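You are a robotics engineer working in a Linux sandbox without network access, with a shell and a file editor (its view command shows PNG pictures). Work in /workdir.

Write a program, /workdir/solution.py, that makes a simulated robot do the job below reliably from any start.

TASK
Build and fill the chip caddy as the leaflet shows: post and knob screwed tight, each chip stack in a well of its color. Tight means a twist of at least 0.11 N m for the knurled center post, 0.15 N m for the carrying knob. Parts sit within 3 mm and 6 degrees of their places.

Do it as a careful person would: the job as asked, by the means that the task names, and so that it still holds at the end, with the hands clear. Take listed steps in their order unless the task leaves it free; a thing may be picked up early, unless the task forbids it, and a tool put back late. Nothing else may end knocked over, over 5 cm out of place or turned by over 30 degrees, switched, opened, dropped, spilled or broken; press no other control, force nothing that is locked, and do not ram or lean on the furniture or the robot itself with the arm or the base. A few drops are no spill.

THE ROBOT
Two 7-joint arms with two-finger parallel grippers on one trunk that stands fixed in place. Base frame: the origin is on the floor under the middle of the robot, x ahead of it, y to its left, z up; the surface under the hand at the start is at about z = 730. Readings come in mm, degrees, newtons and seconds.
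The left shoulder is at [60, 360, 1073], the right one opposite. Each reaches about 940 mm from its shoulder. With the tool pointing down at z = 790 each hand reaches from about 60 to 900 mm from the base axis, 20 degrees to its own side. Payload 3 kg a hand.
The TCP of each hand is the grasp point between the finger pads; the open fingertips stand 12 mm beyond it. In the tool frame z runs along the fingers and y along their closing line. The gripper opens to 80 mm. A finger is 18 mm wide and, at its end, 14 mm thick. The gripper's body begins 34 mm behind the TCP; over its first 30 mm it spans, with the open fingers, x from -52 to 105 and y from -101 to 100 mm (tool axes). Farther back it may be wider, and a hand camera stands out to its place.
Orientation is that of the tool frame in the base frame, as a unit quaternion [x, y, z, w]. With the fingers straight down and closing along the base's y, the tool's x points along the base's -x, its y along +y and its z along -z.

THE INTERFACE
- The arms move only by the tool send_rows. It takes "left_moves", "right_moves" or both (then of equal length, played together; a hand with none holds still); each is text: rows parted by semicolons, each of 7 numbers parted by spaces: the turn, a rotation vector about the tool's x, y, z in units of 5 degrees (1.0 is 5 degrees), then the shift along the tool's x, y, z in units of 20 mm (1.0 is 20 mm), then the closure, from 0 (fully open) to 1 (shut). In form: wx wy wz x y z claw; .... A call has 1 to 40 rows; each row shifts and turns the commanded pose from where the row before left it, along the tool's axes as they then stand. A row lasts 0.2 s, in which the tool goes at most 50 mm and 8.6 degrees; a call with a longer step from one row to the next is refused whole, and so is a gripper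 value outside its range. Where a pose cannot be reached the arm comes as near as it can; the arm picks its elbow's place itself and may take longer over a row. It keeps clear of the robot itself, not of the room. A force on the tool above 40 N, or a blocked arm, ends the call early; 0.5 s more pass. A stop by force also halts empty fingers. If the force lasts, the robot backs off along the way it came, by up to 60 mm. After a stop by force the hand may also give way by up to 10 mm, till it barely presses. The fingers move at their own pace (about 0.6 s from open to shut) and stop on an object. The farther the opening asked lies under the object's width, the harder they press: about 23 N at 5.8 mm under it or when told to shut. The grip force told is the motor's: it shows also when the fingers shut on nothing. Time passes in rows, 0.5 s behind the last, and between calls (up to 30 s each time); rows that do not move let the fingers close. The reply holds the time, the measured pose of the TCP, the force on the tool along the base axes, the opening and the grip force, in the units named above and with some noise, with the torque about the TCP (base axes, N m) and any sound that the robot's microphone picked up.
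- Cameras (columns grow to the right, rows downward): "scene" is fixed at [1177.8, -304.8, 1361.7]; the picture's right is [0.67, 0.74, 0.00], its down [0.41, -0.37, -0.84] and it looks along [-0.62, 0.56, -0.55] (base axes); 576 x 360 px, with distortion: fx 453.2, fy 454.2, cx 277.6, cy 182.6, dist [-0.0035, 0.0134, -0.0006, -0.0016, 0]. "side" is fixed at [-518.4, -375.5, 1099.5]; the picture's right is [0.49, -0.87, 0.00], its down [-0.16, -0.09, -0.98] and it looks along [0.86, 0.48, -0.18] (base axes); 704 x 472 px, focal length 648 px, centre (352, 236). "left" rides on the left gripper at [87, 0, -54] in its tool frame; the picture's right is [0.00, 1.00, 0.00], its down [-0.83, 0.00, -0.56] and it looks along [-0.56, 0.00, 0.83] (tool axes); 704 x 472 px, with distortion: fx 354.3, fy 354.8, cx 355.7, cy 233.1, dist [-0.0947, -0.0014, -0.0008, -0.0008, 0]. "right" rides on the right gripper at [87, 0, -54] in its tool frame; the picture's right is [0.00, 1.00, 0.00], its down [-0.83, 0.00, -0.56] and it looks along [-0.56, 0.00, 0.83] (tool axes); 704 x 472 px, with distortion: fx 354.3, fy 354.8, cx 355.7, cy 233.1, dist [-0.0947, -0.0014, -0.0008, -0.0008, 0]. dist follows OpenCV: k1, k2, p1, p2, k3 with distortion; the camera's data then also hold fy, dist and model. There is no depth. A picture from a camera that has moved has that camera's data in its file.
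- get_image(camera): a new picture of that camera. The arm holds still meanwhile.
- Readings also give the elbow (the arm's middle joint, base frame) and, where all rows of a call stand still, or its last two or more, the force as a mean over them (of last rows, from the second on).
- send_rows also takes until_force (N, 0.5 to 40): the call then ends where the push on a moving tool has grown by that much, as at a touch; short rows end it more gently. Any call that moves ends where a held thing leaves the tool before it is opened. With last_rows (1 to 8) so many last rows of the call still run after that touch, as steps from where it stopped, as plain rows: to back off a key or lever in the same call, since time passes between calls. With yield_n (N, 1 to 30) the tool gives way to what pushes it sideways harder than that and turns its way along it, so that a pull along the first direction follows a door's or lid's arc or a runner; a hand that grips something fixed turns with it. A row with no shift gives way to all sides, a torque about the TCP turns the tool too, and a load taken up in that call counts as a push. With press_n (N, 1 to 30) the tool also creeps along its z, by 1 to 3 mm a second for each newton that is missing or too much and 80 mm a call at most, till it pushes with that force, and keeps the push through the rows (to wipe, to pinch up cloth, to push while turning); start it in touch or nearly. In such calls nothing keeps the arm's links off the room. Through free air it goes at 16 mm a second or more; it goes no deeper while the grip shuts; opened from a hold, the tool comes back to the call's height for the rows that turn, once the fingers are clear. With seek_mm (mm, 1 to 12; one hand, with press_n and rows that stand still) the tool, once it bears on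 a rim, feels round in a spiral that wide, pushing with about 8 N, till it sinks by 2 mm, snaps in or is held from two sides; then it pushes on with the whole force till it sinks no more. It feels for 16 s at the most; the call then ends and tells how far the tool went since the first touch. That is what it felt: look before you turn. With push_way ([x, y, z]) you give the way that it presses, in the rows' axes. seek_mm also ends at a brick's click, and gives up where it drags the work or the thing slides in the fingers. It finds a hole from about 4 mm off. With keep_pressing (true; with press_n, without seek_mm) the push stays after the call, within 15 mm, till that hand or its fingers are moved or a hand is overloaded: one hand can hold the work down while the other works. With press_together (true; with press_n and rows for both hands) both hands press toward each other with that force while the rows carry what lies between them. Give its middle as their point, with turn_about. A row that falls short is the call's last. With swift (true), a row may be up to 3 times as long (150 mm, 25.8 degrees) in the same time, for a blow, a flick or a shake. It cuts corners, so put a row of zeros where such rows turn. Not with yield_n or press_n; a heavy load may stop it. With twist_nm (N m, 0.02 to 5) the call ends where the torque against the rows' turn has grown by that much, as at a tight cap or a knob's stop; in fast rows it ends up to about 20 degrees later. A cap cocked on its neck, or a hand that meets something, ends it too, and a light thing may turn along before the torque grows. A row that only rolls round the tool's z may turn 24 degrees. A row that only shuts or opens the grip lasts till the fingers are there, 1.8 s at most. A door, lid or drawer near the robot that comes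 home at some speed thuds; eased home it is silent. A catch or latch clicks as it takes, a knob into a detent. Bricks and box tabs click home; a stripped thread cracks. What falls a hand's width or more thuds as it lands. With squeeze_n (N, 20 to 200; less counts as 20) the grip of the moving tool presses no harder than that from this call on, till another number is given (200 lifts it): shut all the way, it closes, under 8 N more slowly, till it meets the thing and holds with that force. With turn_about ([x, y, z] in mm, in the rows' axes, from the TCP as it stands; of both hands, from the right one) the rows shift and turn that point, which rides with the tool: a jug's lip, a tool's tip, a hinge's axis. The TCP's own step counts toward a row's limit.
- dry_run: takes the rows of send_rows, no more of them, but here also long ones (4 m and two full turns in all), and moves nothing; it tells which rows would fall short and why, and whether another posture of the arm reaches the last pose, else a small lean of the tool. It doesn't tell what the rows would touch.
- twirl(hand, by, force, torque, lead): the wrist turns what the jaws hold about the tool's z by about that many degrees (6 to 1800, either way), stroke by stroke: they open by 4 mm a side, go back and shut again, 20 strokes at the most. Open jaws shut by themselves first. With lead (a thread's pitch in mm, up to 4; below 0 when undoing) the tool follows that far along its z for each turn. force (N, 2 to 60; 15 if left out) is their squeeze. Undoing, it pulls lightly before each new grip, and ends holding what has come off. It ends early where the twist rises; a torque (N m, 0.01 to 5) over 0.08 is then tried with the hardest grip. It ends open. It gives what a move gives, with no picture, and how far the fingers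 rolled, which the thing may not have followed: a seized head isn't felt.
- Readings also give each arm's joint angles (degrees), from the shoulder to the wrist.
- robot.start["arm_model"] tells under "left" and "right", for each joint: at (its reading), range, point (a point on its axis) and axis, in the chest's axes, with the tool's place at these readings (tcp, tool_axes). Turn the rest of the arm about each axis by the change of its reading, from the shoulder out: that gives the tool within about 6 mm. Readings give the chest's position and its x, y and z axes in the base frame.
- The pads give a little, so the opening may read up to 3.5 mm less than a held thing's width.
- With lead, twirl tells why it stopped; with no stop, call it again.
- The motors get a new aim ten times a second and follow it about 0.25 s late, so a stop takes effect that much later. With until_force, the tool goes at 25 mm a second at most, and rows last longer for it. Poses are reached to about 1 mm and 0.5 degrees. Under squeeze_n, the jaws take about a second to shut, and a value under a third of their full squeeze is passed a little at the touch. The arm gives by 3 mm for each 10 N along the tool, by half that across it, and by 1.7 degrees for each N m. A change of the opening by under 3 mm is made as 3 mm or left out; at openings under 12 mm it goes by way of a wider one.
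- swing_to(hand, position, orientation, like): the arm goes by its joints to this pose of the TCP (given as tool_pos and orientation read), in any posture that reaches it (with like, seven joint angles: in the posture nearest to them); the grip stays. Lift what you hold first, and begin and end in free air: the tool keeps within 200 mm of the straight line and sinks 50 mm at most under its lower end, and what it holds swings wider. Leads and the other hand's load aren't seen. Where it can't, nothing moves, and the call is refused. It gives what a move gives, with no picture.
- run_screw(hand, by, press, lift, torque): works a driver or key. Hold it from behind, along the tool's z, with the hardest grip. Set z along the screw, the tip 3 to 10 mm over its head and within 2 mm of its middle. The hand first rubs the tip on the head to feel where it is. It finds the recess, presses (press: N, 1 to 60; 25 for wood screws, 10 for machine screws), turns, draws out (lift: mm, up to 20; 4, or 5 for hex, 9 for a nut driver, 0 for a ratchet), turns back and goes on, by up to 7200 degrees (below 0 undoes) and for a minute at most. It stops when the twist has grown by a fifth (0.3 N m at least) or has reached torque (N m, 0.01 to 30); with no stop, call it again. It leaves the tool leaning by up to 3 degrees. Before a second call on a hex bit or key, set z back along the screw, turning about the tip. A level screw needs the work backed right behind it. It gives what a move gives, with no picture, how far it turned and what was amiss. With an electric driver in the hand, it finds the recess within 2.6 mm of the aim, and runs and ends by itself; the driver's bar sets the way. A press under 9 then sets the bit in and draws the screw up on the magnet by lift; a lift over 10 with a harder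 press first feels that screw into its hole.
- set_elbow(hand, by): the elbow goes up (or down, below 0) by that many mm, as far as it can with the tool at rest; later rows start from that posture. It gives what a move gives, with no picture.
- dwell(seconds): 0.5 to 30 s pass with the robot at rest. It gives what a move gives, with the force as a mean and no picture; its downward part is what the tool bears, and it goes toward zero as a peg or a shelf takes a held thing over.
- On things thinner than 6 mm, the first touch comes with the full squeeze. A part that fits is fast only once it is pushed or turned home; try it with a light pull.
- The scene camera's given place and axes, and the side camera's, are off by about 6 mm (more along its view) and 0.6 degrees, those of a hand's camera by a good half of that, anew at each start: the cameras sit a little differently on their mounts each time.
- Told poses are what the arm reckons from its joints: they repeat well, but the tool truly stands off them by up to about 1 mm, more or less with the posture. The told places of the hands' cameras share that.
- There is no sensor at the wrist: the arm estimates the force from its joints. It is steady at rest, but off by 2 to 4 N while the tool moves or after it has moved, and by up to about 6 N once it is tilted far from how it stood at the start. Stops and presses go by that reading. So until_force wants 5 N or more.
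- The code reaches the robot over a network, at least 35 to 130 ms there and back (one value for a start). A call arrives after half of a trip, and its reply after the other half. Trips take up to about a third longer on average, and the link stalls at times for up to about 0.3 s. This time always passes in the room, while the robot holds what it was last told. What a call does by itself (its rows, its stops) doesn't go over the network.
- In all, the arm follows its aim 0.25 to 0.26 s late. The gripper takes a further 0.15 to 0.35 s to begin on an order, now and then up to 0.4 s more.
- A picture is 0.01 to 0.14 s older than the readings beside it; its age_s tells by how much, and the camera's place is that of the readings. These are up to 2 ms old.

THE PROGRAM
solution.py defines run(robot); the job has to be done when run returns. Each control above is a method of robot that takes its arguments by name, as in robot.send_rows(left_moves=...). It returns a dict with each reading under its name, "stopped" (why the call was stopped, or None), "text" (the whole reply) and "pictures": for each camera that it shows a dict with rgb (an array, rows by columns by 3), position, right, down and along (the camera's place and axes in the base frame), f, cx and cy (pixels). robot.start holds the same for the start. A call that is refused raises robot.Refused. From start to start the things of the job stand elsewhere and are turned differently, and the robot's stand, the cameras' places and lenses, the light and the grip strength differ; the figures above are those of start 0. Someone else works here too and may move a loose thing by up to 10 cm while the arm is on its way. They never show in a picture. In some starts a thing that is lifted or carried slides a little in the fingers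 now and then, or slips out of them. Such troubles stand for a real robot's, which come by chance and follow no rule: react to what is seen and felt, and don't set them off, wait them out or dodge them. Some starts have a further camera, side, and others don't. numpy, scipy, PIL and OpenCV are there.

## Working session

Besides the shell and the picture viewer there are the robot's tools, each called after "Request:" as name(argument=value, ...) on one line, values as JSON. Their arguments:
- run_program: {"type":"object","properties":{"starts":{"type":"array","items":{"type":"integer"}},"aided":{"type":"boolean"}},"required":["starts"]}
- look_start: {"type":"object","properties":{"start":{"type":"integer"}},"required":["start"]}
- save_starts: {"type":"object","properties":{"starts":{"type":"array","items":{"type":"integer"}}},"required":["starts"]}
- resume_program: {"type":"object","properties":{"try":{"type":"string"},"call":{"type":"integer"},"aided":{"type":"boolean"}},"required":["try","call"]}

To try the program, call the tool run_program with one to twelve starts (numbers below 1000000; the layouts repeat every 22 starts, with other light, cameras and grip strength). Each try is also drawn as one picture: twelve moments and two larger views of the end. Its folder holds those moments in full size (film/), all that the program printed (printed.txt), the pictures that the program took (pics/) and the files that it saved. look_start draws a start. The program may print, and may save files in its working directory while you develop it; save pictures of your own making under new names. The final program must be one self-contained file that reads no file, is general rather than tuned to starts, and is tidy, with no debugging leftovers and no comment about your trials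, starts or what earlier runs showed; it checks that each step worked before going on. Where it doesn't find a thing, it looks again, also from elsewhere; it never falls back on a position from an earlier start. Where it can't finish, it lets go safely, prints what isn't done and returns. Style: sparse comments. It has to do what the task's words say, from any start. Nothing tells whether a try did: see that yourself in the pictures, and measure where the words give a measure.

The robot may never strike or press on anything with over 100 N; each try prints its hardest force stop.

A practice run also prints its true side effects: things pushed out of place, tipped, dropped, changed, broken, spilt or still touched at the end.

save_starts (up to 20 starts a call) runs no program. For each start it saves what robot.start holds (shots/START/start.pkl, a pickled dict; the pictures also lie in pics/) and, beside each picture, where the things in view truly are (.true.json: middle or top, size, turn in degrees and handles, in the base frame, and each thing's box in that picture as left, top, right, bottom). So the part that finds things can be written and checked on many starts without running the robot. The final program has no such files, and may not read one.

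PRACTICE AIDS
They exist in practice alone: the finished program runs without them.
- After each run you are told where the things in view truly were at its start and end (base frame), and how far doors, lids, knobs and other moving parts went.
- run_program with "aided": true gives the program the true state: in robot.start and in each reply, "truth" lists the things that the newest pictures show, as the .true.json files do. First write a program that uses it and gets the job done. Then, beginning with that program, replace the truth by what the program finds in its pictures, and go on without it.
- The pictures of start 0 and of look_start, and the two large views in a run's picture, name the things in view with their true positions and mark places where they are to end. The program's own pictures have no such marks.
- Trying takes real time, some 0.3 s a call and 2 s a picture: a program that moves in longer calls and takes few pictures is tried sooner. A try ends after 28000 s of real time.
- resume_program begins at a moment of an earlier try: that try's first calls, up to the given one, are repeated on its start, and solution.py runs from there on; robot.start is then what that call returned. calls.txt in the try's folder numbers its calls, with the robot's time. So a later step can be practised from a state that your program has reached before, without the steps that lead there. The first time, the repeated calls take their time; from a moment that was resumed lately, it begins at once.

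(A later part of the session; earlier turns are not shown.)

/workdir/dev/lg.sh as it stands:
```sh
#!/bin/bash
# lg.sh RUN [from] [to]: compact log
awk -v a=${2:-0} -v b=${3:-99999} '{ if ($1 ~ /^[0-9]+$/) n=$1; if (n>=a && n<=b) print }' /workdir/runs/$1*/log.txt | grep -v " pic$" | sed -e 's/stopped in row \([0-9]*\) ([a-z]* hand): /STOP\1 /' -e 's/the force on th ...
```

```bash
cd /workdir; grep -E "^(TAKE|TROUBLE|SURVEY|   LOWER)" runs/034_start62/log.txt; W=200 dev/lg.sh 034_start62 | sed -n 1,140p | tail -90
```

```text
SURVEY 50 missing [] seated 1
TAKE post [591.6 -54.5 751.5] tilt90 left cost3.9 lean82 h12 tilts 8/8 -> spot [524.   24.  751.5]
TAKE post [524.   24.  751.5] tilt90 left cost7.9 lean76 h58 tilts 14/76 -> seat [587.9 154.9 794.3]
TROUBLE the fingers did not get hold of the post [('advance', 1882), ('take', 1770)]
SURVEY 131 missing [] seated 1
TAKE post [524.7  24.5 751.5] tilt90 left cost8.3 lean75 h47 tilts 15/75 -> seat [587.8 155.  794.5]
TROUBLE the fingers did not get hold of the post [('advance', 1882), ('take', 1770)]
SURVEY 194 missing [] seated 1
TAKE post [524.5  24.5 751.5] tilt90 left cost7.7 lean75 h47 tilts 15/75 -> seat [587.8 155.1 794.2]
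TROUBLE the fingers did not get hold of the post [('advance', 1882), ('take', 1770)]
SURVEY 257 missing [] seated 1
TAKE post [524.6  24.3 751.5] tilt90 left cost8.5 lean75 h47 tilts 15/75 -> seat [587.9 155.  794.1]
TROUBLE the fingers did not get hold of the post [('advance', 1882), ('take', 1770)]
SURVEY 318 missing [] seated 1
TAKE post [524.4  24.5 751.5] tilt90 left cost10.9 lean82 h58 tilts 8/82 -> seat [587.7 155.  794.3]
TROUBLE the fingers did not get hold of the post [('advance', 1882), ('take', 1770)]
 there post True q0.53 col0.85 c=[524. 24. 751.5] tilt90.0 moved=[-0. 0.4 -0.2] 0.2deg err=
CHECKPOINT 70 clock 223
TAKE post [524. 24. 751.5] tilt90 left cost7.9 lean76 h58 tilts 14/76 -> seat [587.9 154.9 794.3]
 71 l n2 t133 p=[540.2 8.9 855.7] e=[ 272 310 1316] q=[ 1 29 34 122 -30 28 12] F=[-1.8, -2.3, -1.0] w=79.9/0.2 (8s)
 72 l swing n0 t134 p=[506.8 41.5 855.3] e=[ 270 363 1323] q=[-18 29 47 133 -52 20 26] F=[2.2, -1.6, 1.5] w=79.9/0.0 (2s)
 73 l n2 t136 p=[506.8 40.3 828.4] e=[ 286 355 1309] q=[-13 32 41 131 -56 18 30] F=[0.4, -1.7, 1.6] w=79.9/0.0 (1s)
 there post True q0.50 col0.71 c=[523.7 24. 751.5] tilt90.0 moved=[-0.2 0. 0. ] 0.4deg err=
 75 l n1 t137 p=[506.5 42.1 826.5] F=[-0.8, -1.2, 0.9] w=17.2/0.0 (1s)
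 76 l n20 U t142 p=[506.4 41.3 756.3] F=[0.2, -1.2, 1.9] w=17.2/0.1 (3s)
 77 l n1 t143 p=[506.5 41.2 756.4] F=[0.3, -1.2, 1.9] w=0.0/25.8 (1s)
 78 l n1 t144 p=[506.5 41.2 756.3] F=[0.3, -1.1, 1.9] w=18.2/0.0 (1s)
TROUBLE the fingers did not get hold of the post [('advance', 1882), ('take', 1770)]
 79 l n1 t145 p=[506.5 41.2 756.3] F=[0.3, -1.2, 1.9] w=24.1/0.1 (1s)
 80 l n6 t147 p=[506.4 41.2 846.5] e=[ 273 358 1320] q=[-15 29 44 133 -52 19 27] F=[-0.4, -2.7, 0.8] w=24.1/0.1 (1s)
 81 l n1 t148 p=[506.4 41.2 846.5] F=[-0.9, -2.9, 1.0] w=79.9/0.1 (1s)
 82 l n1 t149 p=[506.4 41.1 856.4] F=[0.2, -2.1, 1.4] w=79.9/0.1 (1s)
 83 l swing n0 t151 p=[ 397.4 306.5 1033.9] e=[ 29 366 1398] q=[ 10 -20 -1 143 -1 79 11] F=[2.5, -1.7, 0.7] w=79.9/0.1 (2s)
 85 l swing n0 t153 p=[ 397.4 176.3 1033.7] e=[ 65 346 1399] q=[ 17 -13 8 136 7 78 23] F=[0.5, 1.1, 2.7] w=79.9/0.0 (1s)
 87 l swing n0 t154 p=[ 397.6 46.1 1033.5] e=[ 117 308 1390] q=[ -3 -1 42 123 11 78 35] F=[0.6, -0.8, 3.2] w=79.9/0.1 (2s)
 89 l swing n0 t157 p=[ 567.4 -43.7 1034. ] e=[ 258 217 1291] q=[36 34 0 74 9 93 35] F=[1.5, 0.1, 3.3] w=79.9/0.1 (1s)
 91 l swing n0 t158 p=[ 567.3 76.6 1034.2] e=[ 218 256 1339] q=[ 40 21 -15 94 10 87 23] F=[0.6, -0.6, 3.8] w=79.9/0.1 (1s)
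 93 l swing n0 t160 p=[ 566.7 195.9 1034.3] e=[ 197 299 1363] q=[ 34 13 -18 105 6 84 15] F=[2.3, -0.6, 3.5] w=79.9/0.0 (1s)
 95 l swing n0 t162 p=[ 566.5 316.4 1033.8] e=[ 185 322 1372] q=[ 38 10 -34 111 2 82 3] F=[1.6, -0.9, 2.7] w=79.9/0.0 (1s)
 97 l swing n0 t164 p=[ 727. 305.6 1034.1] e=[ 331 337 1254] q=[ 4 42 2 60 -4 100 7] F=[0.7, -0.1, 3.0] w=79.9/0.1 (2s)
 99 l swing n0 t166 p=[ 726.7 184.5 1033.5] e=[ 346 287 1214] q=[ 14 50 0 46 1 106 15] F=[0.5, -0.2, 3.7] w=79.9/0.0 (1s)
 101 l swing n0 t170 p=[ 841.6 106.2 1024.4] e=[ 330 273 1235] q=[ 16 46 6 63 -20 54 -152] F=[0.6, -2.1, 0.8] w=79.9/0.1 (3s)
 103 l swing n0 t172 p=[ 842.3 216.7 1024.9] e=[ 315 317 1272] q=[ 8 38 5 76 -16 47 -160] F=[0.0, -2.9, 0.2] w=79.9/0.2 (1s)
 105 l swing n0 t173 p=[ 842.1 327.3 1024.8] e=[ 307 348 1286] q=[ 2 35 1 82 -9 43 -172] F=[-0.9, -1.5, -0.8] w=79.9/0.1 (1s)
 107 l swing n0 t179 p=[587.8 125.1 950.5] e=[ 212 238 1335] q=[ 45 22 -15 107 -22 68 -48] F=[1.4, -0.8, 3.6] w=79.9/0.0 (3s)
 109 l swing n0 t181 p=[630.8 155.3 947.2] e=[ 306 264 1265] q=[ 25 40 -12 78 15 97 11] F=[0.8, 1.2, 4.6] w=79.9/0.1 (2s)
 111 l swing n0 t184 p=[524.3 154.5 935.7] e=[ 145 282 1378] q=[ 77 8 -54 134 11 42 16] F=[1.5, -2.3, 2.1] w=79.9/0.1 (2s)
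 113 l swing n0 t186 p=[572. 88.9 936.4] e=[ 171 219 1346] q=[ 70 21 -45 118 20 49 87] F=[0.9, 0.1, 3.4] w=79.9/0.1 (2s)
 115 l n3 t188 p=[ 572. 89.1 1001.3] e=[ 157 251 1365] q=[ 73 14 -48 116 13 56 92] F=[0.8, -1.1, -0.6] w=79.9/0.1 (1s)
 116 l swing n0 t190 p=[ 552. 256.2 1065.6] e=[ 105 368 1396] q=[ 36 -8 -24 128 -3 59 39] F=[0.2, -2.8, 0.3] w=79.9/0.0 (2s)
 117 l swing n0 t192 p=[ 329.9 360.3 1289.8] e=[-120 379 1345] q=[ 5 -48 -2 128 -2 100 3] F=[2.2, -2.2, 0.8] w=79.9/0.2 (2s)
 118 r swing n0 t195 p=[573.5 98.1 945.3] e=[ 270 -226 1284] q=[30 35 8 88 22 64 23] F=[-1.2, 1.7, 1.0] w=79.9/0.1 (4s)
 120 r swing n0 t196 p=[522.8 108.8 935. ] e=[ 200 -210 1327] q=[ 50 24 -7 108 23 41 27] F=[-1.3, 0.8, 1.9] w=79.9/0.0 (1s)
 122 r swing n0 t198 p=[572. 70.6 939.9] e=[ 245 -234 1311] q=[ 31 29 10 99 -2 52 -33] F=[-0.4, 1.1, 0.5] w=79.9/0.1 (2s)
 124 r swing n0 t200 p=[ 587.3 -133.6 979.6] e=[ 226 -297 1347] q=[ 26 18 -10 107 28 72 -1] F=[-3.0, 1.3, 1.2] w=79.9/0.1 (1s)
 126 r swing n0 t203 p=[ 748.1 -133.4 979.1] e=[ 357 -319 1202] q=[ 3 53 17 53 9 91 11] F=[-0.7, 3.5, 0.8] w=79.9/0.0 (2s)
 128 r swing n0 t208 p=[ 831.7 -137.7 977.9] e=[ 329 -325 1255] q=[ 2 42 17 80 -2 36 -164] F=[-0.5, 0.1, 2.1] w=79.9/0.1 (4s)
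 130 r swing n0 t209 p=[831.3 -27.1 977.7] e=[ 335 -260 1218] q=[ 18 49 7 66 3 41 -157] F=[1.3, 0.6, -1.3] w=79.9/0.0 (1s)
SURVEY 131 missing [] seated 1
CHECKPOINT 131 clock 339
TAKE post [524.7 24.5 751.5] tilt90 left cost8.3 lean75 h47 tilts 15/75 -> seat [587.8 155. 794.5]
 132 r swing n0 t233 p=[ 379.7 -450. 1100.2] e=[ -41 -222 1351] q=[-43 -45 23 151 17 72 -31] F=[-0.6, 0.0, 0.7] w=79.9/0.0 (13s)
 133 l swing n0 t236 p=[515.6 34. 856.2] e=[ 272 354 1322] q=[-14 29 44 131 -50 19 26] F=[-1.1, -0.5, 1.3] w=79.9/0.1 (3s)
 134 l n2 t237 p=[514.6 33.6 824.6] e=[ 290 347 1304] q=[-10 33 38 130 -56 16 29] F=[0.8, -3.5, 1.1] w=79.9/0.1 (1s)
 there post True q0.51 col0.71 c=[524.4 24.2 751.5] tilt90.0 moved=[-0.2 -0.3 -0. ] 0.0deg err=
 136 l n1 t238 p=[514.6 33.7 824.5] F=[-0.2, -3.3, 2.4] w=17.8/0.0 (1s)
 137 l n20 U t243 p=[515.7 33.8 754.2] F=[0.2, -2.2, 2.4] w=17.8/0.0 (3s)
 138 l n1 t244 p=[515.7 33.9 754.2] F=[0.1, -2.2, 2.2] w=0.0/26.9 (1s)
 139 l n1 t245 p=[515.7 33.9 754.2] F=[0.1, -2.3, 2.3] w=18.2/0.0 (1s)
TROUBLE the fingers did not get hold of the post [('advance', 1882), ('take', 1770)]
 140 l n1 t246 p=[515.7 33.9 754.2] F=[0.2, -2.1, 2.3] w=24.1/0.1 (1s)
 141 l n6 t248 p=[515.6 33.9 844.7] e=[ 278 351 1316] q=[-12 30 42 131 -52 18 27] F=[-0.4, -2.1, 0.8] w=24.1/0.1 (2s)
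 142 l n1 t250 p=[515.6 33.7 844.6] F=[-0.5, -2.2, 0.9] w=79.9/0.0 (1s)
 143 l n1 t250 p=[515.6 33.9 855.3] F=[-0.1, 0.6, 0.2] w=79.9/0.0 (1s)
 144 l swing n0 t253 p=[ 360.4 318. 1055.8] e=[ -44 200 1338] q=[-40 -45 42 149 24 85 -17] F=[1.8, 0.9, 4.6] w=79.9/0.1 (2s)
 146 l swing n0 t255 p=[ 360.2 187.6 1055.7] e=[ -55 209 1339] q=[-33 -43 52 142 32 87 -1] F=[3.1, -0.1, 3.3] w=79.9/0.0 (1s)
 148 l swing n0 t256 p=[ 360.1 57.6 1055.5] e=[ -22 217 1355] q=[-33 -34 66 130 35 84 15] F=[1.4, 1.0, 2.4] w=79.9/0.1 (1s)
 150 l swing n0 t259 p=[ 529.6 -32.2 1055.9] e=[ 239 282 1335] q=[11 24 32 91 -3 82 43] F=[0.3, -0.9, 1.5] w=79.9/0.0 (2s)
 152 l swing n0 t260 p=[ 530.2 88. 1055. ] e=[ 188 323 1371] q=[ -4 11 35 108 0 78 31] F=[0.9, -1.7, 2.6] w=79.9/0.0 (1s)
 154 l swing n0 t263 p=[ 530. 207.6 1055.5] e=[ 150 354 1387] q=[-58 4 76 117 -1 78 19] F=[2.4, -2.1, 2.1] w=79.9/0.1 (2s)
 156 l swing n0 t264 p=[ 529.9 327.9 1055.7] e=[ 126 323 1391] q=[-64 -7 66 122 5 77 0] F=[2.0, -1.4, 1.6] w=79.9/0.0 (1s)
 158 l swing n0 t267 p=[ 690.6 317.8 1055.6] e=[ 276 380 1317] q=[-14 28 23 82 -10 88 11] F=[2.6, -1.9, 4.1] w=79.9/0.0 (2s)
 160 l swing n0 t268 p=[ 689.9 197.2 1055.9] e=[ 291 332 1302] q=[ 0 31 18 76 -7 90 19] F=[0.0, 1.1, 3.0] w=79.9/0.0 (1s)
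 162 l swing n0 t269 p=[ 689.8 77.9 1055.6] e=[ 315 275 1258] q=[14 41 15 59 -4 96 27] F=[-0.4, 0.2, 3.6] w=79.9/0.0 (1s)
 164 l swing n0 t274 p=[ 808.3 118.7 1032.2] e=[ 295 301 1292] q=[ 10 34 11 85 -28 38 -144] F=[-0.5, -0.5, -0.8] w=79.9/0.1 (3s)
 166 l swing n0 t276 p=[ 807.8 228.6 1032. ] e=[ 278 334 1314] q=[ 4 28 7 95 -19 31 -156] F=[0.9, -1.4, -0.6] w=79.9/0.0 (1s)
 168 l swing n0 t277 p=[ 808.2 338.6 1032. ] e=[ 271 372 1322] q=[ -7 26 10 99 -14 28 -169] F=[0.3, -2.7, 0.2] w=79.9/0.0 (1s)
 170 l swing n0 t282 p=[587.3 125.8 950. ] e=[ 213 240 1335] q=[ 44 22 -14 107 -22 69 -48] F=[0.9, -0.1, 4.6] w=79.9/0.0 (3s)
 172 l swing n0 t284 p=[630.4 155.7 946.4] e=[ 307 264 1264] q=[ 25 40 -12 78 15 97 11] F=[1.3, -2.1, 2.8] w=79.9/0.0 (2s)
 174 l swing n0 t287 p=[524.4 154.3 935.6] e=[ 146 282 1378] q=[ 77 8 -53 134 11 43 16] F=[3.0, -0.5, 1.5] w=79.9/0.0 (2s)
 176 l swing n0 t289 p=[572.3 88.8 936.3] e=[ 160 196 1337] q=[ 79 26 -54 118 28 51 83] F=[2.0, 1.6, 2.5] w=79.9/0.1 (2s)
 178 l n3 t290 p=[ 571.9 88.9 1001.6] e=[ 145 225 1358] q=[ 84 19 -60 116 21 58 87] F=[1.7, -0.8, 1.3] w=79.9/0.0 (1s)
 179 l swing n0 t293 p=[ 552. 256.4 1065. ] e=[ 106 371 1396] q=[ 40 -8 -27 128 -4 59 39] F=[0.6, -1.0, 1.7] w=79.9/0.0 (2s)
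 180 l swing n0 t295 p=[ 330.3 360.2 1290.2] e=[-121 379 1344] q=[ 5 -48 -3 128 -2 100 3] F=[0.2, -3.2, 2.6] w=79.9/0.0 (2s)
 181 r swing n0 t298 p=[573.3 98.6 945.3] e=[ 270 -227 1284] q=[30 35 8 88 22 64 23] F=[-2.3, 0.7, 1.1] w=79.9/0.1 (3s)
 183 r swing n0 t299 p=[523. 109.2 935.1] e=[ 201 -210 1326] q=[ 49 24 -6 108 23 41 27] F=[-0.3, 2.0, 0.7] w=79.9/0.0 (1s)
 185 r swing n0 t301 p=[570.8 71.3 939.8] e=[ 244 -235 1312] q=[ 30 29 10 99 -2 52 -33] F=[-3.1, 0.2, 1.1] w=79.9/0.0 (2s)
 187 r swing n0 t304 p=[ 551.3 -125.6 1000. ] e=[ 173 -299 1373] q=[ 44 9 -25 118 26 64 3] F=[-2.0, 0.7, 1.6] w=79.9/0.0 (1s)
 189 r swing n0 t306 p=[ 711.6 -124.9 999.7] e=[ 302 -296 1282] q=[15 36 0 77 19 78 7] F=[-3.1, 0.7, 1.0] w=79.9/0.1 (1s)
 191 r swing n0 t310 p=[ 798.3 -125.7 984.3] e=[ 314 -362 1278] q=[ -10 38 32 93 -31 26 -142] F=[1.0, 0.6, 0.6] w=79.9/0.0 (3s)
 193 r swing n0 t312 p=[797.7 -15.6 983.8] e=[ 317 -276 1257] q=[ 14 42 14 82 -19 28 -141] F=[-1.4, 0.7, 0.8] w=79.9/0.0 (1s)
SURVEY 194 missing [] seated 1
CHECKPOINT 194 clock 461
TAKE post [524.5 24.5 751.5] tilt90 left cost7.7 lean75 h47 tilts 15/75 -> seat [587.8 155.1 794.2]
 195 r swing n0 t337 p=[ 379.7 -449.6 1100.2] e=[ -42 -222 1351] q=[-43 -45 23 151 17 72 -31] F=[0.3, -1.6, 0.1] w=79.9/0.1 (13s)
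 196 l swing n0 t340 p=[514.3 33.6 855.4] e=[ 274 357 1320] q=[-15 29 45 131 -50 20 25] F=[-0.3, -1.7, 2.3] w=79.9/0.0 (2s)
```

View /workdir/runs/034_start62/film.png

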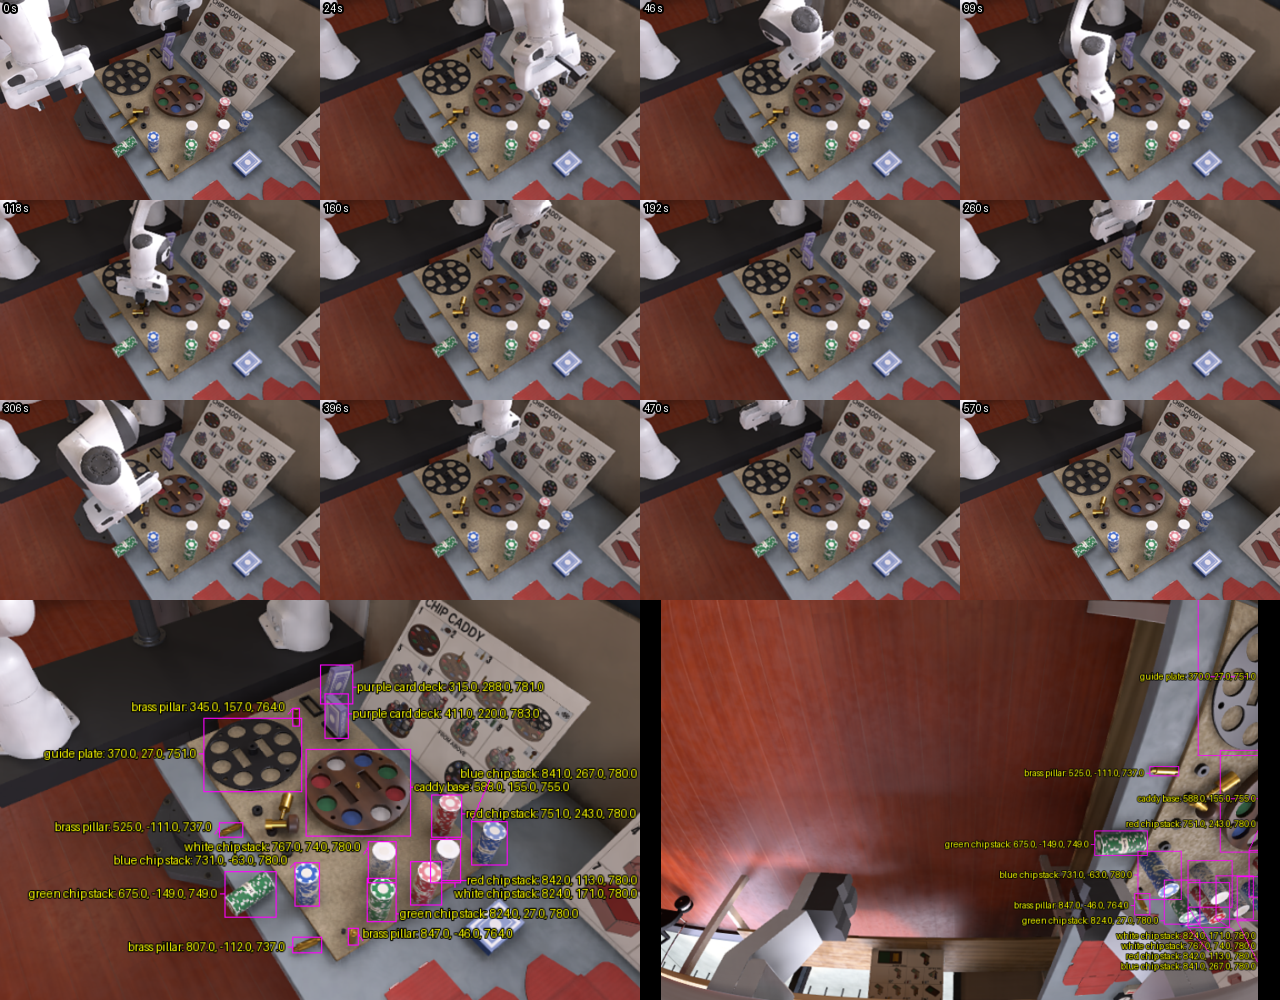

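```bash
cd /workdir; W=200 dev/lg.sh 034_start62 50 78; cat dev/look.py; grep -n "there post" runs/034_start62/log.txt | head -20; head -c 600 runs/034_start62/fits.jsonl
```

```text
 seated post False q0.11 col0.09 c=[588.2 154.7 805.1] tilt4.4 moved=[ 0.3 -0.2 10.7] 4.4deg err=
SURVEY 50 missing [] seated 1
CHECKPOINT 50 clock 148
TAKE post [591.6 -54.5 751.5] tilt90 left cost3.9 lean82 h12 tilts 8/8 -> spot [524. 24. 751.5]
 51 r swing n0 t93 p=[ 380.3 -450.3 1099.7] e=[ -41 -223 1352] q=[-43 -44 23 151 17 72 -31] F=[-0.6, -0.2, 1.6] w=79.9/0.0 (18s)
 52 l swing n0 t96 p=[594.8 -76.8 855.1] e=[ 295 243 1267] q=[ 20 40 21 99 -12 38 -37] F=[0.5, 0.3, 0.9] w=79.9/0.1 (3s)
 53 l n2 t97 p=[594. -76. 825.5] e=[ 305 240 1252] q=[ 20 43 20 99 -12 36 -38] F=[-1.2, -0.2, 1.9] w=79.9/0.1 (1s)
 there post True q0.56 col0.71 c=[591.7 -55.1 751.5] tilt90.0 moved=[ 0. -0.5 -0. ] 0.2deg err=
 55 l n1 t99 p=[595.1 -76.8 825.1] F=[-2.0, -0.1, 1.5] w=33.3/0.1 (1s)
 56 l n20 U t103 p=[595.5 -77. 754. ] F=[-0.6, -1.5, 2.6] w=33.3/0.0 (5s)
 57 l n1 t104 p=[595.4 -77.1 754. ] F=[-0.9, -1.9, 2.5] w=22.8/35.2 (2s)
 58 l n4 t106 p=[595.7 -76.4 788.7] e=[ 316 232 1231] q=[ 21 47 19 97 -14 33 -37] F=[0.9, -0.2, -2.3] w=22.8/34.6 (3s)
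 load post True q0.41 col0.69 c=[591.5 -54.4 786.5] tilt89.8 moved=[-0.5 -0.1 0.2] 0.1deg err=
 60 l n5 t108 p=[595.6 -77.1 856.1] e=[ 297 245 1266] q=[ 20 40 21 98 -12 39 -38] F=[1.4, -1.8, 0.2] w=22.8/35.4 (2s)
 61 l swing n0 t110 p=[539.2 8.3 855.8] e=[ 275 314 1314] q=[ 0 30 35 122 -31 29 12] F=[0.2, -1.2, 0.5] w=22.8/34.7 (2s)
 62 l n6 t112 p=[540.8 8.8 778.9] e=[ 309 292 1273] q=[ 7 39 26 119 -39 22 18] F=[0.8, -1.1, -1.2] w=22.8/34.8 (2s)
 load post True q0.34 col0.49 c=[524.2 24. 776.4] tilt89.8 moved=[-0.4 -0.2 -0.1] 0.0deg err=
 64 l n1 t113 p=[540.2 8.3 778. ] F=[0.7, -0.9, -0.8] w=22.8/35.1 (1s)
 65 l n22 U t114 p=[539.6 8.2 773.5] F=[0.8, -1.4, 0.6] w=22.8/35.0 STOP5 touch (3s)
 66 l n19 U t118 p=[540.2 8.2 754.1] F=[-0.6, -3.4, 4.6] w=22.8/34.5 STOP15 touch (7s)
 touch 0.1
 67 l n1 t119 p=[540.3 8.2 754.1] F=[-1.0, -3.4, 4.6] w=29.0/0.0 (3s)
 68 l n5 t120 p=[539.6 8.7 824. ] e=[ 288 303 1300] q=[ 4 33 30 122 -34 25 15] F=[0.0, -0.6, -1.0] w=29.0/0.0 (1s)
 69 l n1 t122 p=[539.7 8.6 824. ] F=[-0.1, -0.8, -1.1] w=79.9/0.0 (1s)
 there post True q0.53 col0.85 c=[524. 24. 751.5] tilt90.0 moved=[-0. 0.4 -0.2] 0.2deg err=
CHECKPOINT 70 clock 223
TAKE post [524. 24. 751.5] tilt90 left cost7.9 lean76 h58 tilts 14/76 -> seat [587.9 154.9 794.3]
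 71 l n2 t133 p=[540.2 8.9 855.7] e=[ 272 310 1316] q=[ 1 29 34 122 -30 28 12] F=[-1.8, -2.3, -1.0] w=79.9/0.2 (8s)
 72 l swing n0 t134 p=[506.8 41.5 855.3] e=[ 270 363 1323] q=[-18 29 47 133 -52 20 26] F=[2.2, -1.6, 1.5] w=79.9/0.0 (2s)
 73 l n2 t136 p=[506.8 40.3 828.4] e=[ 286 355 1309] q=[-13 32 41 131 -56 18 30] F=[0.4, -1.7, 1.6] w=79.9/0.0 (1s)
 there post True q0.50 col0.71 c=[523.7 24. 751.5] tilt90.0 moved=[-0.2 0. 0. ] 0.4deg err=
 75 l n1 t137 p=[506.5 42.1 826.5] F=[-0.8, -1.2, 0.9] w=17.2/0.0 (1s)
 76 l n20 U t142 p=[506.4 41.3 756.3] F=[0.2, -1.2, 1.9] w=17.2/0.1 (3s)
 77 l n1 t143 p=[506.5 41.2 756.4] F=[0.3, -1.2, 1.9] w=0.0/25.8 (1s)
 78 l n1 t144 p=[506.5 41.2 756.3] F=[0.3, -1.1, 1.9] w=18.2/0.0 (1s)
TROUBLE the fingers did not get hold of the post [('advance', 1882), ('take', 1770)]
"""look.py RUN n1 n2 ... : pictures of these calls with the fits made on them"""
from load import *
from lib import *
run=sys.argv[1]; args=sys.argv[2:]; zoom='z' in args; ns=[int(a) for a in args if a!='z']
vs,_=load(run,mounts=True,only=ns); fits=[json.loads(l) for l in open(rundir(run)+'/fits.jsonl')]
meta={m['n']:m for m in map(json.loads,open(rundir(run)+'/views.jsonl'))}
ims=[]
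for v in vs:
    v.arm.mount=np.array(meta[v.n]['mount'])
    fs=[f for f in fits if v.n in f['views'] and len(f['views'])<6]
    it=[(KINDS[f['name']][0],np.array(f['place'])) for f in fs]
    if zoom:
        it.sort(key=lambda x:x[0].size); ims.append(crop(v,*it[0],470,it[1:],mm=it[0][0].size*1.5))
    else: ims.append(overlay(v,it,col=(0,255,255)))
save(tile(ims,min(len(ims),3 if zoom else 2)))
59:   there post True q0.56 col0.71 c=[591.7 -55.1 751.5] tilt90.0 moved=[ 0.  -0.5 -0. ] 0.2deg err=
79:   there post True q0.53 col0.85 c=[524.   24.  751.5] tilt90.0 moved=[-0.   0.4 -0.2] 0.2deg err=
86:   there post True q0.50 col0.71 c=[523.7  24.  751.5] tilt90.0 moved=[-0.2  0.   0. ] 0.4deg err=
152:   there post True q0.51 col0.71 c=[524.4  24.2 751.5] tilt90.0 moved=[-0.2 -0.3 -0. ] 0.0deg err=
220:   there post True q0.51 col0.72 c=[523.5  23.7 751.5] tilt90.0 moved=[-0.9 -0.8 -0. ] 1.0deg err=
288:   there post True q0.50 col0.72 c=[523.7  24.  751.5] tilt90.0 moved=[-0.8 -0.3 -0. ] 0.1deg err=
354:   there post True q0.50 col0.75 c=[524.3  23.6 751.5] tilt90.0 moved=[-0.1 -0.8  0. ] 0.1deg err=
{"kind": "seated", "name": "post", "views": [3, 5, 7, 9, 11, 13, 15, 17, 19, 21, 23, 25, 27, 29, 31, 33, 35, 38, 40, 42, 44, 46, 48, 50], "place": [[0.9993019988316847, -0.0013975651797776157, -0.037330442571282346, 589.4840955739318], [-0.001133860674510369, 0.9977047957166157, -0.06770417242708604, 157.07873360964345], [0.03733938257350188, 0.06769924235642577, 0.9970068119593742, 770.6712929131289], [0.0, 0.0, 0.0, 1.0]], "before": [[0.9999999931867839, 0.0001167321882944483, 1.6885085663992255e-07, 587.8976686871697], [-0.00011673218611683026, 0.999999993104369, -1.2839724789624826e-05, 15
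```

```bash
cd /workdir/dev; python3 look.py 034_start62 54 59 63 70 74 135 z
```

```text
(no output)
```

View /workdir/v/m.png

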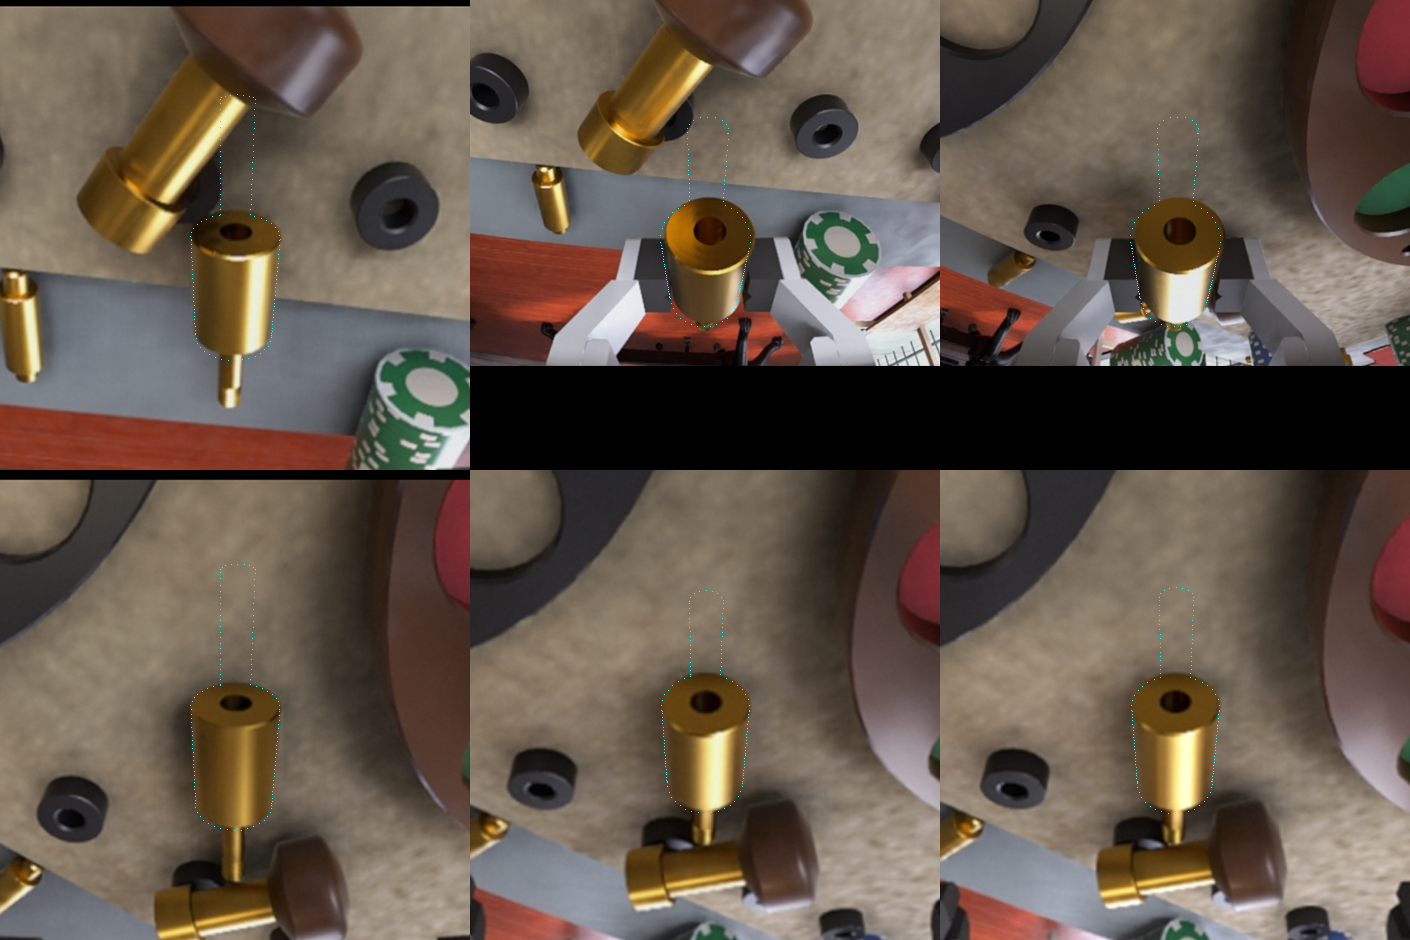

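```bash
cd /workdir; cat src/50_find.py src/25_fit.py
```

```text
# ---------------------------------------------------------------- finding the parts

def plane(xs, ys, z):
    return grid(xs, ys, [z]).reshape(len(xs), len(ys), 3)


def share_of(views, points, materials, known=()):
    """In what share of the views each point looks like each material, where no known part may hide it."""
    total = np.zeros((len(materials),) + points.shape[:-1], np.float32)
    count = total + 0.4
    for view in views:
        pixels = view.project(points).astype(np.float32)
        free = view.open.copy()
        for part in known:
            cv2.fillConvexPoly(free, view.hull(carry(part.place, part.shape.edges[:, :3])), 0)
        for k, material in enumerate(materials):
            shown = view.materials[material] * view.open
            total[k] += sample(shown, pixels)
            count[k] += sample(np.maximum(shown, free), pixels)
    return total / count, count


def spot_base(views, z):
    """A rough pose of the base, from the ring of colours in its wells."""
    xs, ys = (np.arange(*ends, 3.0) for ends in TABLE.T)
    total, count = 0, 0.3
    for view in views:
        pixels = view.project(plane(xs, ys, z - 4))
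        light, seen = np.log(sample(view.smooth, pixels) + 10), sample(view.open, pixels)[..., None]
        total, count = total + seen * (light - light.mean(-1, keepdims=True)), count + seen
    tints = dict(zip(("red", "green", "blue"), cv2.split(cv2.blur(total / count, (8, 8)))))
    best = (-np.inf, None)
    for R in turn(UP, np.arange(-90, 90, 4.0)):
        shown = [np.roll(tints[colour], -np.rint(R @ at / 3).astype(int)[:2], (0, 1))
                 for colour, at in WELLS if colour != "white"]
        merit = np.minimum(shown, 0.45).mean(0) + np.min(shown, 0)
        i, j = np.unravel_index(merit.argmax(), merit.shape)
        if merit[i, j] > best[0]:
            best = merit[i, j], pose(R, (xs[i], ys[j], z))
    return best[1]


def spot_plate(views, z):
    """A rough pose of the guide plate, from its black face and the holes in it."""
    xs, ys = (np.arange(*ends, 3.0) for ends in TABLE.T)
    black = share_of(views, plane(xs, ys, z + 4), ["black"])[0][0]
    near = grid(np.arange(-120, 121, 3), np.arange(-120, 121, 3), [2])
    best = (-np.inf, None)
    for R in turn(UP, np.arange(-90, 90, 3.0)):
        solid = np.isfinite(PLATE.hit(1e5 * UP, near @ R - 1e5 * UP))
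        rest = ~solid & (np.hypot(*near[:, :2].T) < 120)
        merit = cv2.filter2D(black, -1, (solid / solid.sum() - rest / rest.sum()).reshape(81, 81))
        i, j = np.unravel_index(merit.argmax(), merit.shape)
        if merit[i, j] > best[0]:
            best = merit[i, j], pose(R, (xs[i], ys[j], z))
    return best[1]


def white_of(views, base):
    """The colour that a camera gives to the base's white wells."""
    floors = [at + 7 * circle(8) - WELL_DEPTH * UP for colour, at in WELLS if colour == "white"]
    pixels = [view.project(carry(base, np.concatenate(floors))) for view in views]
    return np.median(np.concatenate([sample(view.smooth, p)[sample(view.open, p) > 0.99]
                                     for view, p in zip(views, pixels)]), 0)


def colouring(part, views, others):
    """What share of the part's place shows the part's materials."""
    shown, others = [], [other for other in others if other is not part]
    for solid, material in zip(part.shape.solids, part.materials):
        core = solid - np.r_[0, 0, -1, 1, 1.5, 1.5 * (solid[5] > 0)]
        points = carry(part.place, filling(core, 2 * part.shape.step))
        for view in views:
            seen = unhidden(view, points, others, part.shape.size)
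            shown.append(sample(view.materials[material], view.project(points))[seen])
    return np.concatenate(shown).sum() / (sum(map(len, shown)) + 20)


def overflow(part, views, others):
    """What share of the surroundings of the part's outline shows its materials too, as on a larger thing."""
    shown = []
    for view in views:
        points, outward = part.shape.outline(carry(inverse(part.place), view.eye[None])[0])
        points = carry(part.place, points + 4 * outward)
        alike = [sample(view.materials[material], view.project(points)) for material in part.materials]
        shown.append(np.max(alike, 0)[unhidden(view, points, others, part.shape.size)])
    return np.concatenate(shown).sum() / (sum(map(len, shown)) + 20)


def is_shown(part, views, others):
    """Whether the part's last fit is borne out, by its outline alone or with its colours."""
    return part.quality > 0.72 or part.quality > 0.42 and part.quality * colouring(part, views, others) > 0.2


def sightings(part, views, others):
    """What share of the part each view shows."""
    points, others = carry(part.place, part.shape.edges[::5, :3]), [other for other in others if other is not part]
    return np.array([unhidden(view, points, others, part.shape.size).mean() for view in views])


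def refine(part, views, others, ground, doubt):
    """Fits a resting part anew to the nearest views that show it."""
    others = [other for other in others if other is not part]
    worth = sightings(part, views, others) / [np.linalg.norm(view.eye - part.centre) for view in views]
    views = [views[k] for k in np.argsort(worth)[::-1][:10] if worth[k] > 0]
    swing = doubt * 60 / part.shape.size
    reaches = [r for r in (9, 6, 4, 4, 2.5, 2.5) if r <= 1.5 * doubt] + [1.5, 1, 1]
    part.place, part.quality = fit(part.shape, part.place, views, [doubt] * 3 + [swing] * 3, others, reaches)

    # What stands is plumb and has its foot on the mat or the table; a frame may hide a deck's foot.
    part.put_upright()
    level = ground + MAT * (part.lowest > ground + MAT / 2)
    if part.tilt < 4 and abs(part.place[2, 3] - level) < (12 if part.name == "deck" else 3):
        plumb = pose(along(UP, part.place[:3, 0]), (*part.centre[:2], level))
        part.place, part.quality = fit(part.shape, plumb, views, [doubt, doubt, 0.05, 0.01, 0.01, swing], others,
                                       (2.5, 1.5, 1))
    elif -3 < part.lowest - level < 1.5:
        if abs(part.tilt - 90) < 2.5 and part.shape is not KNOB:
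            R = along(part.place[:3, 2] * (1, 1, 0), part.place[:3, 0])
            part.place = pose(R, part.centre - R @ part.shape.middle)
        part.place = moved(part.place, (level - part.lowest) * UP)


def refine_held(part, view, others):
    """Fits a held part anew. It may have slid down or swung about the pads, but only a good share of outline proves it."""
    closing = view.tool[:3, 1]
    pads = pose(along(closing, UP), carry(view.tool, PAD_MIDDLE * UP[None])[0])

    def trial(slide, swing, spread, reaches):
        start = pads @ pose(turn(UP, swing), -slide * X) @ inverse(pads) @ part.place
        place, quality = fit(part.shape, start, [view], spread, others, reaches, pads)
        outline = carry(place, part.shape.outline(carry(inverse(place), view.eye[None])[0])[0])
        pixels = view.project(outline)[unhidden(view, outline, others, part.shape.size)]
        change = inverse(pads) @ place @ inverse(part.place) @ pads
        rise, aside = change[:2, 3]
        oddness = 0.5 * (aside ** 2 + max(rise, 0) ** 2) + 0.05 * abs(rise) + 0.2 * apart(change, np.eye(4))[1]
        return (quality - 0.5) * len(np.unique(pixels // 8, axis=0)) - oddness, quality, place

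    best = trial(0, 0, [1.5, 0.4, 0.4, 0.5, 0.5, 0.7], (2.5, 1.5, 1, 0.7))
    if best[1] < 0.9:
        slipped = max((trial(slide, swing, [4, 0.5, 0.4, 0.5, 0.5, 3], (6, 4, 2.5, 1.5, 1, 0.7))
                       for slide, swing in itertools.product((2, 9, 17), (0, -14, 14))), key=lambda found: found[0])
        if slipped[0] > max(best[0], 0) + 4:
            best = slipped
    evidence, part.quality, place = best
    if evidence > 2:
        part.place = place


class Finder:
    """Looks for small parts in a box of space, by the materials that the views agree on."""

    CELL = 3.5

    def __init__(self, views, box, ground, known, names):
        self.views, self.ground, self.known = views, ground, known
        axes = [np.arange(*ends, self.CELL) for ends in (*box.T, (ground - 4, ground + 118))]
        self.points = grid(*axes).reshape(*map(len, axes), 3).astype(np.float32)
        self.materials = sorted({material for name in names for material in KINDS[name][1]})
        tall = [part for part in known if part.shape.size < 100]
        shares = share_of(views, self.points.reshape(len(axes[0]), -1, 3), self.materials, tall)[0]
        self.votes = shares.reshape(-1, *self.points.shape[:3]) ** 2
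        self.random = np.random.default_rng(len(views) + len(known))
        for part in known:
            self.clear(part)

    def cells(self, points):
        index = np.rint((points - self.points[0, 0, 0]) / self.CELL).astype(int)
        return tuple(np.moveaxis(np.clip(index, 0, np.array(self.points.shape[:3]) - 1), -1, 0))

    def clear(self, part):
        box = tuple(slice(a, b + 1) for a, b in self.cells(part.centre + np.outer((-1, 1), [part.shape.size + 8] * 3)))
        points = self.points[box]
        self.votes[(slice(None), *box)] *= part.distance(points.reshape(-1, 3)).reshape(points.shape[:3]) > 2.5

    def seeds(self, name, count):
        shape, materials, _ = KINDS[name]
        field = gaussian_filter(self.votes[self.materials.index(materials[0])], shape.solids[0, 4] / 2 / self.CELL)
        field = field[:, :, self.points[0, 0, :, 2] < self.ground + 30 + shape.high / 2].max(2)
        for _ in range(count):
            i, j = np.unravel_index(field.argmax(), field.shape)
            if field[i, j] < 0.06:
                return
            yield self.points[i, j, 0]
            cv2.circle(field, (int(j), int(i)), int((shape.radius + 10) / self.CELL), 0, -1)

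    def guess(self, name, seed):
        """The resting pose near the seed that best fills the votes and leaves few around it."""
        shape, materials, _ = KINDS[name]
        random = self.random
        probes = random.uniform(-1, 1, (6000, 3)) * (np.array([shape.radius, shape.radius, shape.high / 2]) + 8)
        gaps = shape.distance(probes + shape.middle)
        inner, outer = np.flatnonzero(gaps.min(1) < -1.5)[:70], np.flatnonzero(np.abs(gaps.min(1) - 6) < 2)[:70]
        chosen = np.r_[inner, outer]
        layers = np.array([self.materials.index(m) for m in materials])[gaps[chosen].argmin(1)]
        weights = np.r_[np.full(len(inner), 1 / len(inner)), np.full(len(outer), -0.8 / len(outer))]
        corners = shape.edges[::4, :3] - shape.middle

        # Heading, tilt, x, y, and how far above the table the part's lowest point is.
        count = 900
        trials = np.c_[random.uniform(0, 360, count), random.choice([0, 0, 0, 20, 45, 70, 90, 90, 90, 100], count),
                       seed[:2] + random.normal(0, shape.size / 3.5, (count, 2)),
                       random.choice([0, MAT, MAT, MAT + 5, MAT + BASE_HEIGHT], count)]
        for scatter in (1, 0.7, 0.5, 0.35, 0.25, 0):
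            R = turn(UP, trials[:, 0]) @ turn(X, trials[:, 1])
            centres = np.c_[trials[:, 2:4], self.ground + np.clip(trials[:, 4], 0, 36) - (R[:, 2] @ corners.T).min(1)]
            merit = self.votes[(layers, *self.cells(carry(pose(R, centres), probes[chosen])))] @ weights
            merit -= 0.004 * np.maximum(trials[:, 4] - MAT, 0)
            order = np.argsort(-merit)[:30]
            trials = np.repeat(trials[order], 12, 0)
            trials += scatter * random.normal(0, (14, 10, 5, 5, 3), trials.shape) * (random.random(trials.shape) < 0.6)
        best = order[0]
        return merit[best], pose(R[best], centres[best] - R[best] @ shape.middle)

    def find(self, name, count, least):
        """Adds the best few parts of this name to the known ones, if their outlines agree well enough."""
        guesses = sorted((self.guess(name, seed) for seed in self.seeds(name, 3 * count + 8)), key=lambda g: -g[0])
        tried, fitted = [], []
        for merit, place in guesses:
            part = Part(name, place)
            if merit < 0.08 or len(fitted) >= count and len(tried) >= count + 2:
                break
            if any(np.linalg.norm(part.centre - c) < 6 for c in tried) or any(part.overlaps(f[1]) for f in fitted):
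                continue
            tried.append(part.centre)
            refine(part, self.views, self.known, self.ground, 4)
            if 0.3 < part.quality < 0.6:
                refine(part, self.views, self.known, self.ground, 4)
            evidence = part, self.views, self.known
            merit = part.quality * (colouring(*evidence) - overflow(*evidence)) * ramp(sightings(*evidence).sum(), 1, 3)
            if part.quality > least and merit > 0.5 * least and part.lowest > self.ground - 5:
                fitted.append((merit, part))
        for _, part in sorted(fitted, key=lambda f: -f[0]):
            if count and not any(part.overlaps(other) for other in self.known):
                self.known.append(part)
                self.clear(part)
                count -= 1
# ---------------------------------------------------------------- fitting shapes to pictures

def sample(image, pixels, outside=0):
    flat = np.reshape(pixels, (-1, 1, 2)) if np.ndim(pixels) != 3 else pixels
    found = cv2.remap(image, flat.astype(np.float32), None, cv2.INTER_LINEAR, borderValue=outside)
    return found.reshape(np.shape(pixels)[:-1] + image.shape[2:])


def likeness(colours, inside, outside):
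    """For each colour, how much more it is found among the inside samples than the outside ones."""
    light = np.log(colours + 10)
    features = np.stack([light.mean(-1) * 5 - 11, (light[..., 0] - light[..., 1]) * 12 + 12,
                         (light[..., 2] - light[..., 1]) * 12 + 12])
    bins = np.ravel_multi_index(tuple(features.astype(int)), (18, 26, 26), mode="clip")
    ours, theirs = (gaussian_filter(np.bincount(bins[:, chosen].ravel(), minlength=18 * 26 * 26)
                                    .reshape(18, 26, 26) / chosen.sum(), 0.6).ravel()[bins]
                    for chosen in (inside, outside))
    return (ours + 0.01) / (ours + theirs + 0.02)


def unhidden(view, points, others, size):
    """Which points of a part of this size the view shows, with the other parts in the way."""
    eye, seen = view.eye, sample(view.open, view.project(points)) > 0.99
    sight = unit(points.mean(0) - eye)
    for other in others:
        offset = other.centre - eye
        if np.linalg.norm(offset - (offset @ sight) * sight) < other.shape.size + size:
            back = inverse(other.place)
            seen &= other.shape.hit(carry(back, eye[None])[0], (points - eye) @ back[:3, :3].T) > 0.995
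    return seen


def trace(view, shape, place, others, reach):
    """Finds the shape's border in a picture, within reach of where it is expected."""
    points, outward = shape.outline(carry(inverse(place), view.eye[None])[0])
    world = carry(place, points)
    pixels = view.project(world)
    seen = np.flatnonzero(unhidden(view, world, others, shape.size))
    seen = seen[np.unique(pixels[seen] // 1.5, axis=0, return_index=True)[1]]
    if len(seen) < 12:
        return None
    points, pixels = points[seen], pixels[seen]
    normals = view.project(world[seen] + 0.2 * outward[seen] @ place[:3, :3].T) - pixels
    scale = np.median(np.linalg.norm(normals, axis=1)) / 0.2
    normals = unit(normals)

    step = max(reach * scale, 1.8) / 8
    offsets = np.arange(-16, 17) * step
    colours = sample(view.smooth, pixels[:, None] + normals[:, None] * offsets[:, None])
    depth = min(16 * step, 1.5 * shape.radius * scale)
    total = np.cumsum(likeness(colours, (offsets < -2 * step) & (offsets >= -max(depth, 4 * step)),
                               offsets > 2 * step), 1)
    at = np.arange(8, 25)
    fall = (total[:, at - 1] - total[:, at - 8] - total[:, at + 7] + total[:, at]) / 7
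    slope = np.linalg.norm(colours[:, at + 1] - colours[:, at - 1], axis=2)
    slope /= slope.max(1, keepdims=True) + 4 * step
    merit = (np.maximum(fall, 0) + 0.08) * slope * np.exp(-0.5 * ((at - 16) / 10) ** 2)
    best = np.arange(len(points)), merit.argmax(1)
    found = pixels + normals * offsets[at][best[1], None]
    return view, points, found, normals, np.clip(fall[best] * 2.5, 0, 1) * slope[best], scale


def fit(shape, start, views, spread, others=(), reaches=(4, 2.5, 1.5, 1, 1), frame=None, arm=None):
    """Refines a shape's pose from its outline; tells the pose and what share of the outline agrees.

    The spread (three shifts and three turns, about its middle or in the frame) says how far the start may be off.
    With an arm given, the mount of its camera is refined too.
    """
    frame = pose(p=carry(start, shape.middle[None])[0]) if frame is None else frame
    mount = arm.mount if arm else None
    spread = np.r_[0.3, spread, [4, 4, 4, 0.5, 0.5, 0.5] if arm else []]

    def arrange(x):
        if arm:
            arm.mount = mount @ pose(rotation(x[10:13]), x[7:10])
        return frame @ pose(rotation(x[4:7]), x[1:4]) @ inverse(frame) @ start

    def misses(x):
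        place = arrange(x)
        return np.concatenate([np.sum((view.project(carry(place, points)) - found) * normals, 1) + x[0]
                               for view, points, found, normals, _, _ in traces])

    x = np.zeros(len(spread))
    for reach in reaches:
        place = arrange(x)
        traces = [t for t in (trace(view, shape, place, others, reach) for view in views) if t]
        if not traces:
            return arrange(x * 0), 0.0
        trust = np.concatenate([t[4] for t in traces])
        scale = np.concatenate([np.full(len(t[4]), t[5]) for t in traces])
        miss = misses(x)
        slopes = np.stack([(misses(x + 0.01 * nudge) - miss) / 0.01 for nudge in np.eye(len(x))], 1)
        change = np.zeros(len(x))
        for share in (1, 0.5, 0.25):
            blur = np.maximum(share * reach * scale, 0.6)
            weights = 0.5 * trust / (1 + ((miss + slopes @ change) / blur) ** 2)
            change = np.linalg.solve(slopes.T * weights @ slopes + np.diag(spread ** -2.0),
                                     -slopes.T * weights @ miss - x / spread ** 2)
        x += change
    close = np.abs(misses(x)) < np.maximum(1.2, 0.6 * scale)
    return arrange(x), float(np.mean(trust * close))
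```

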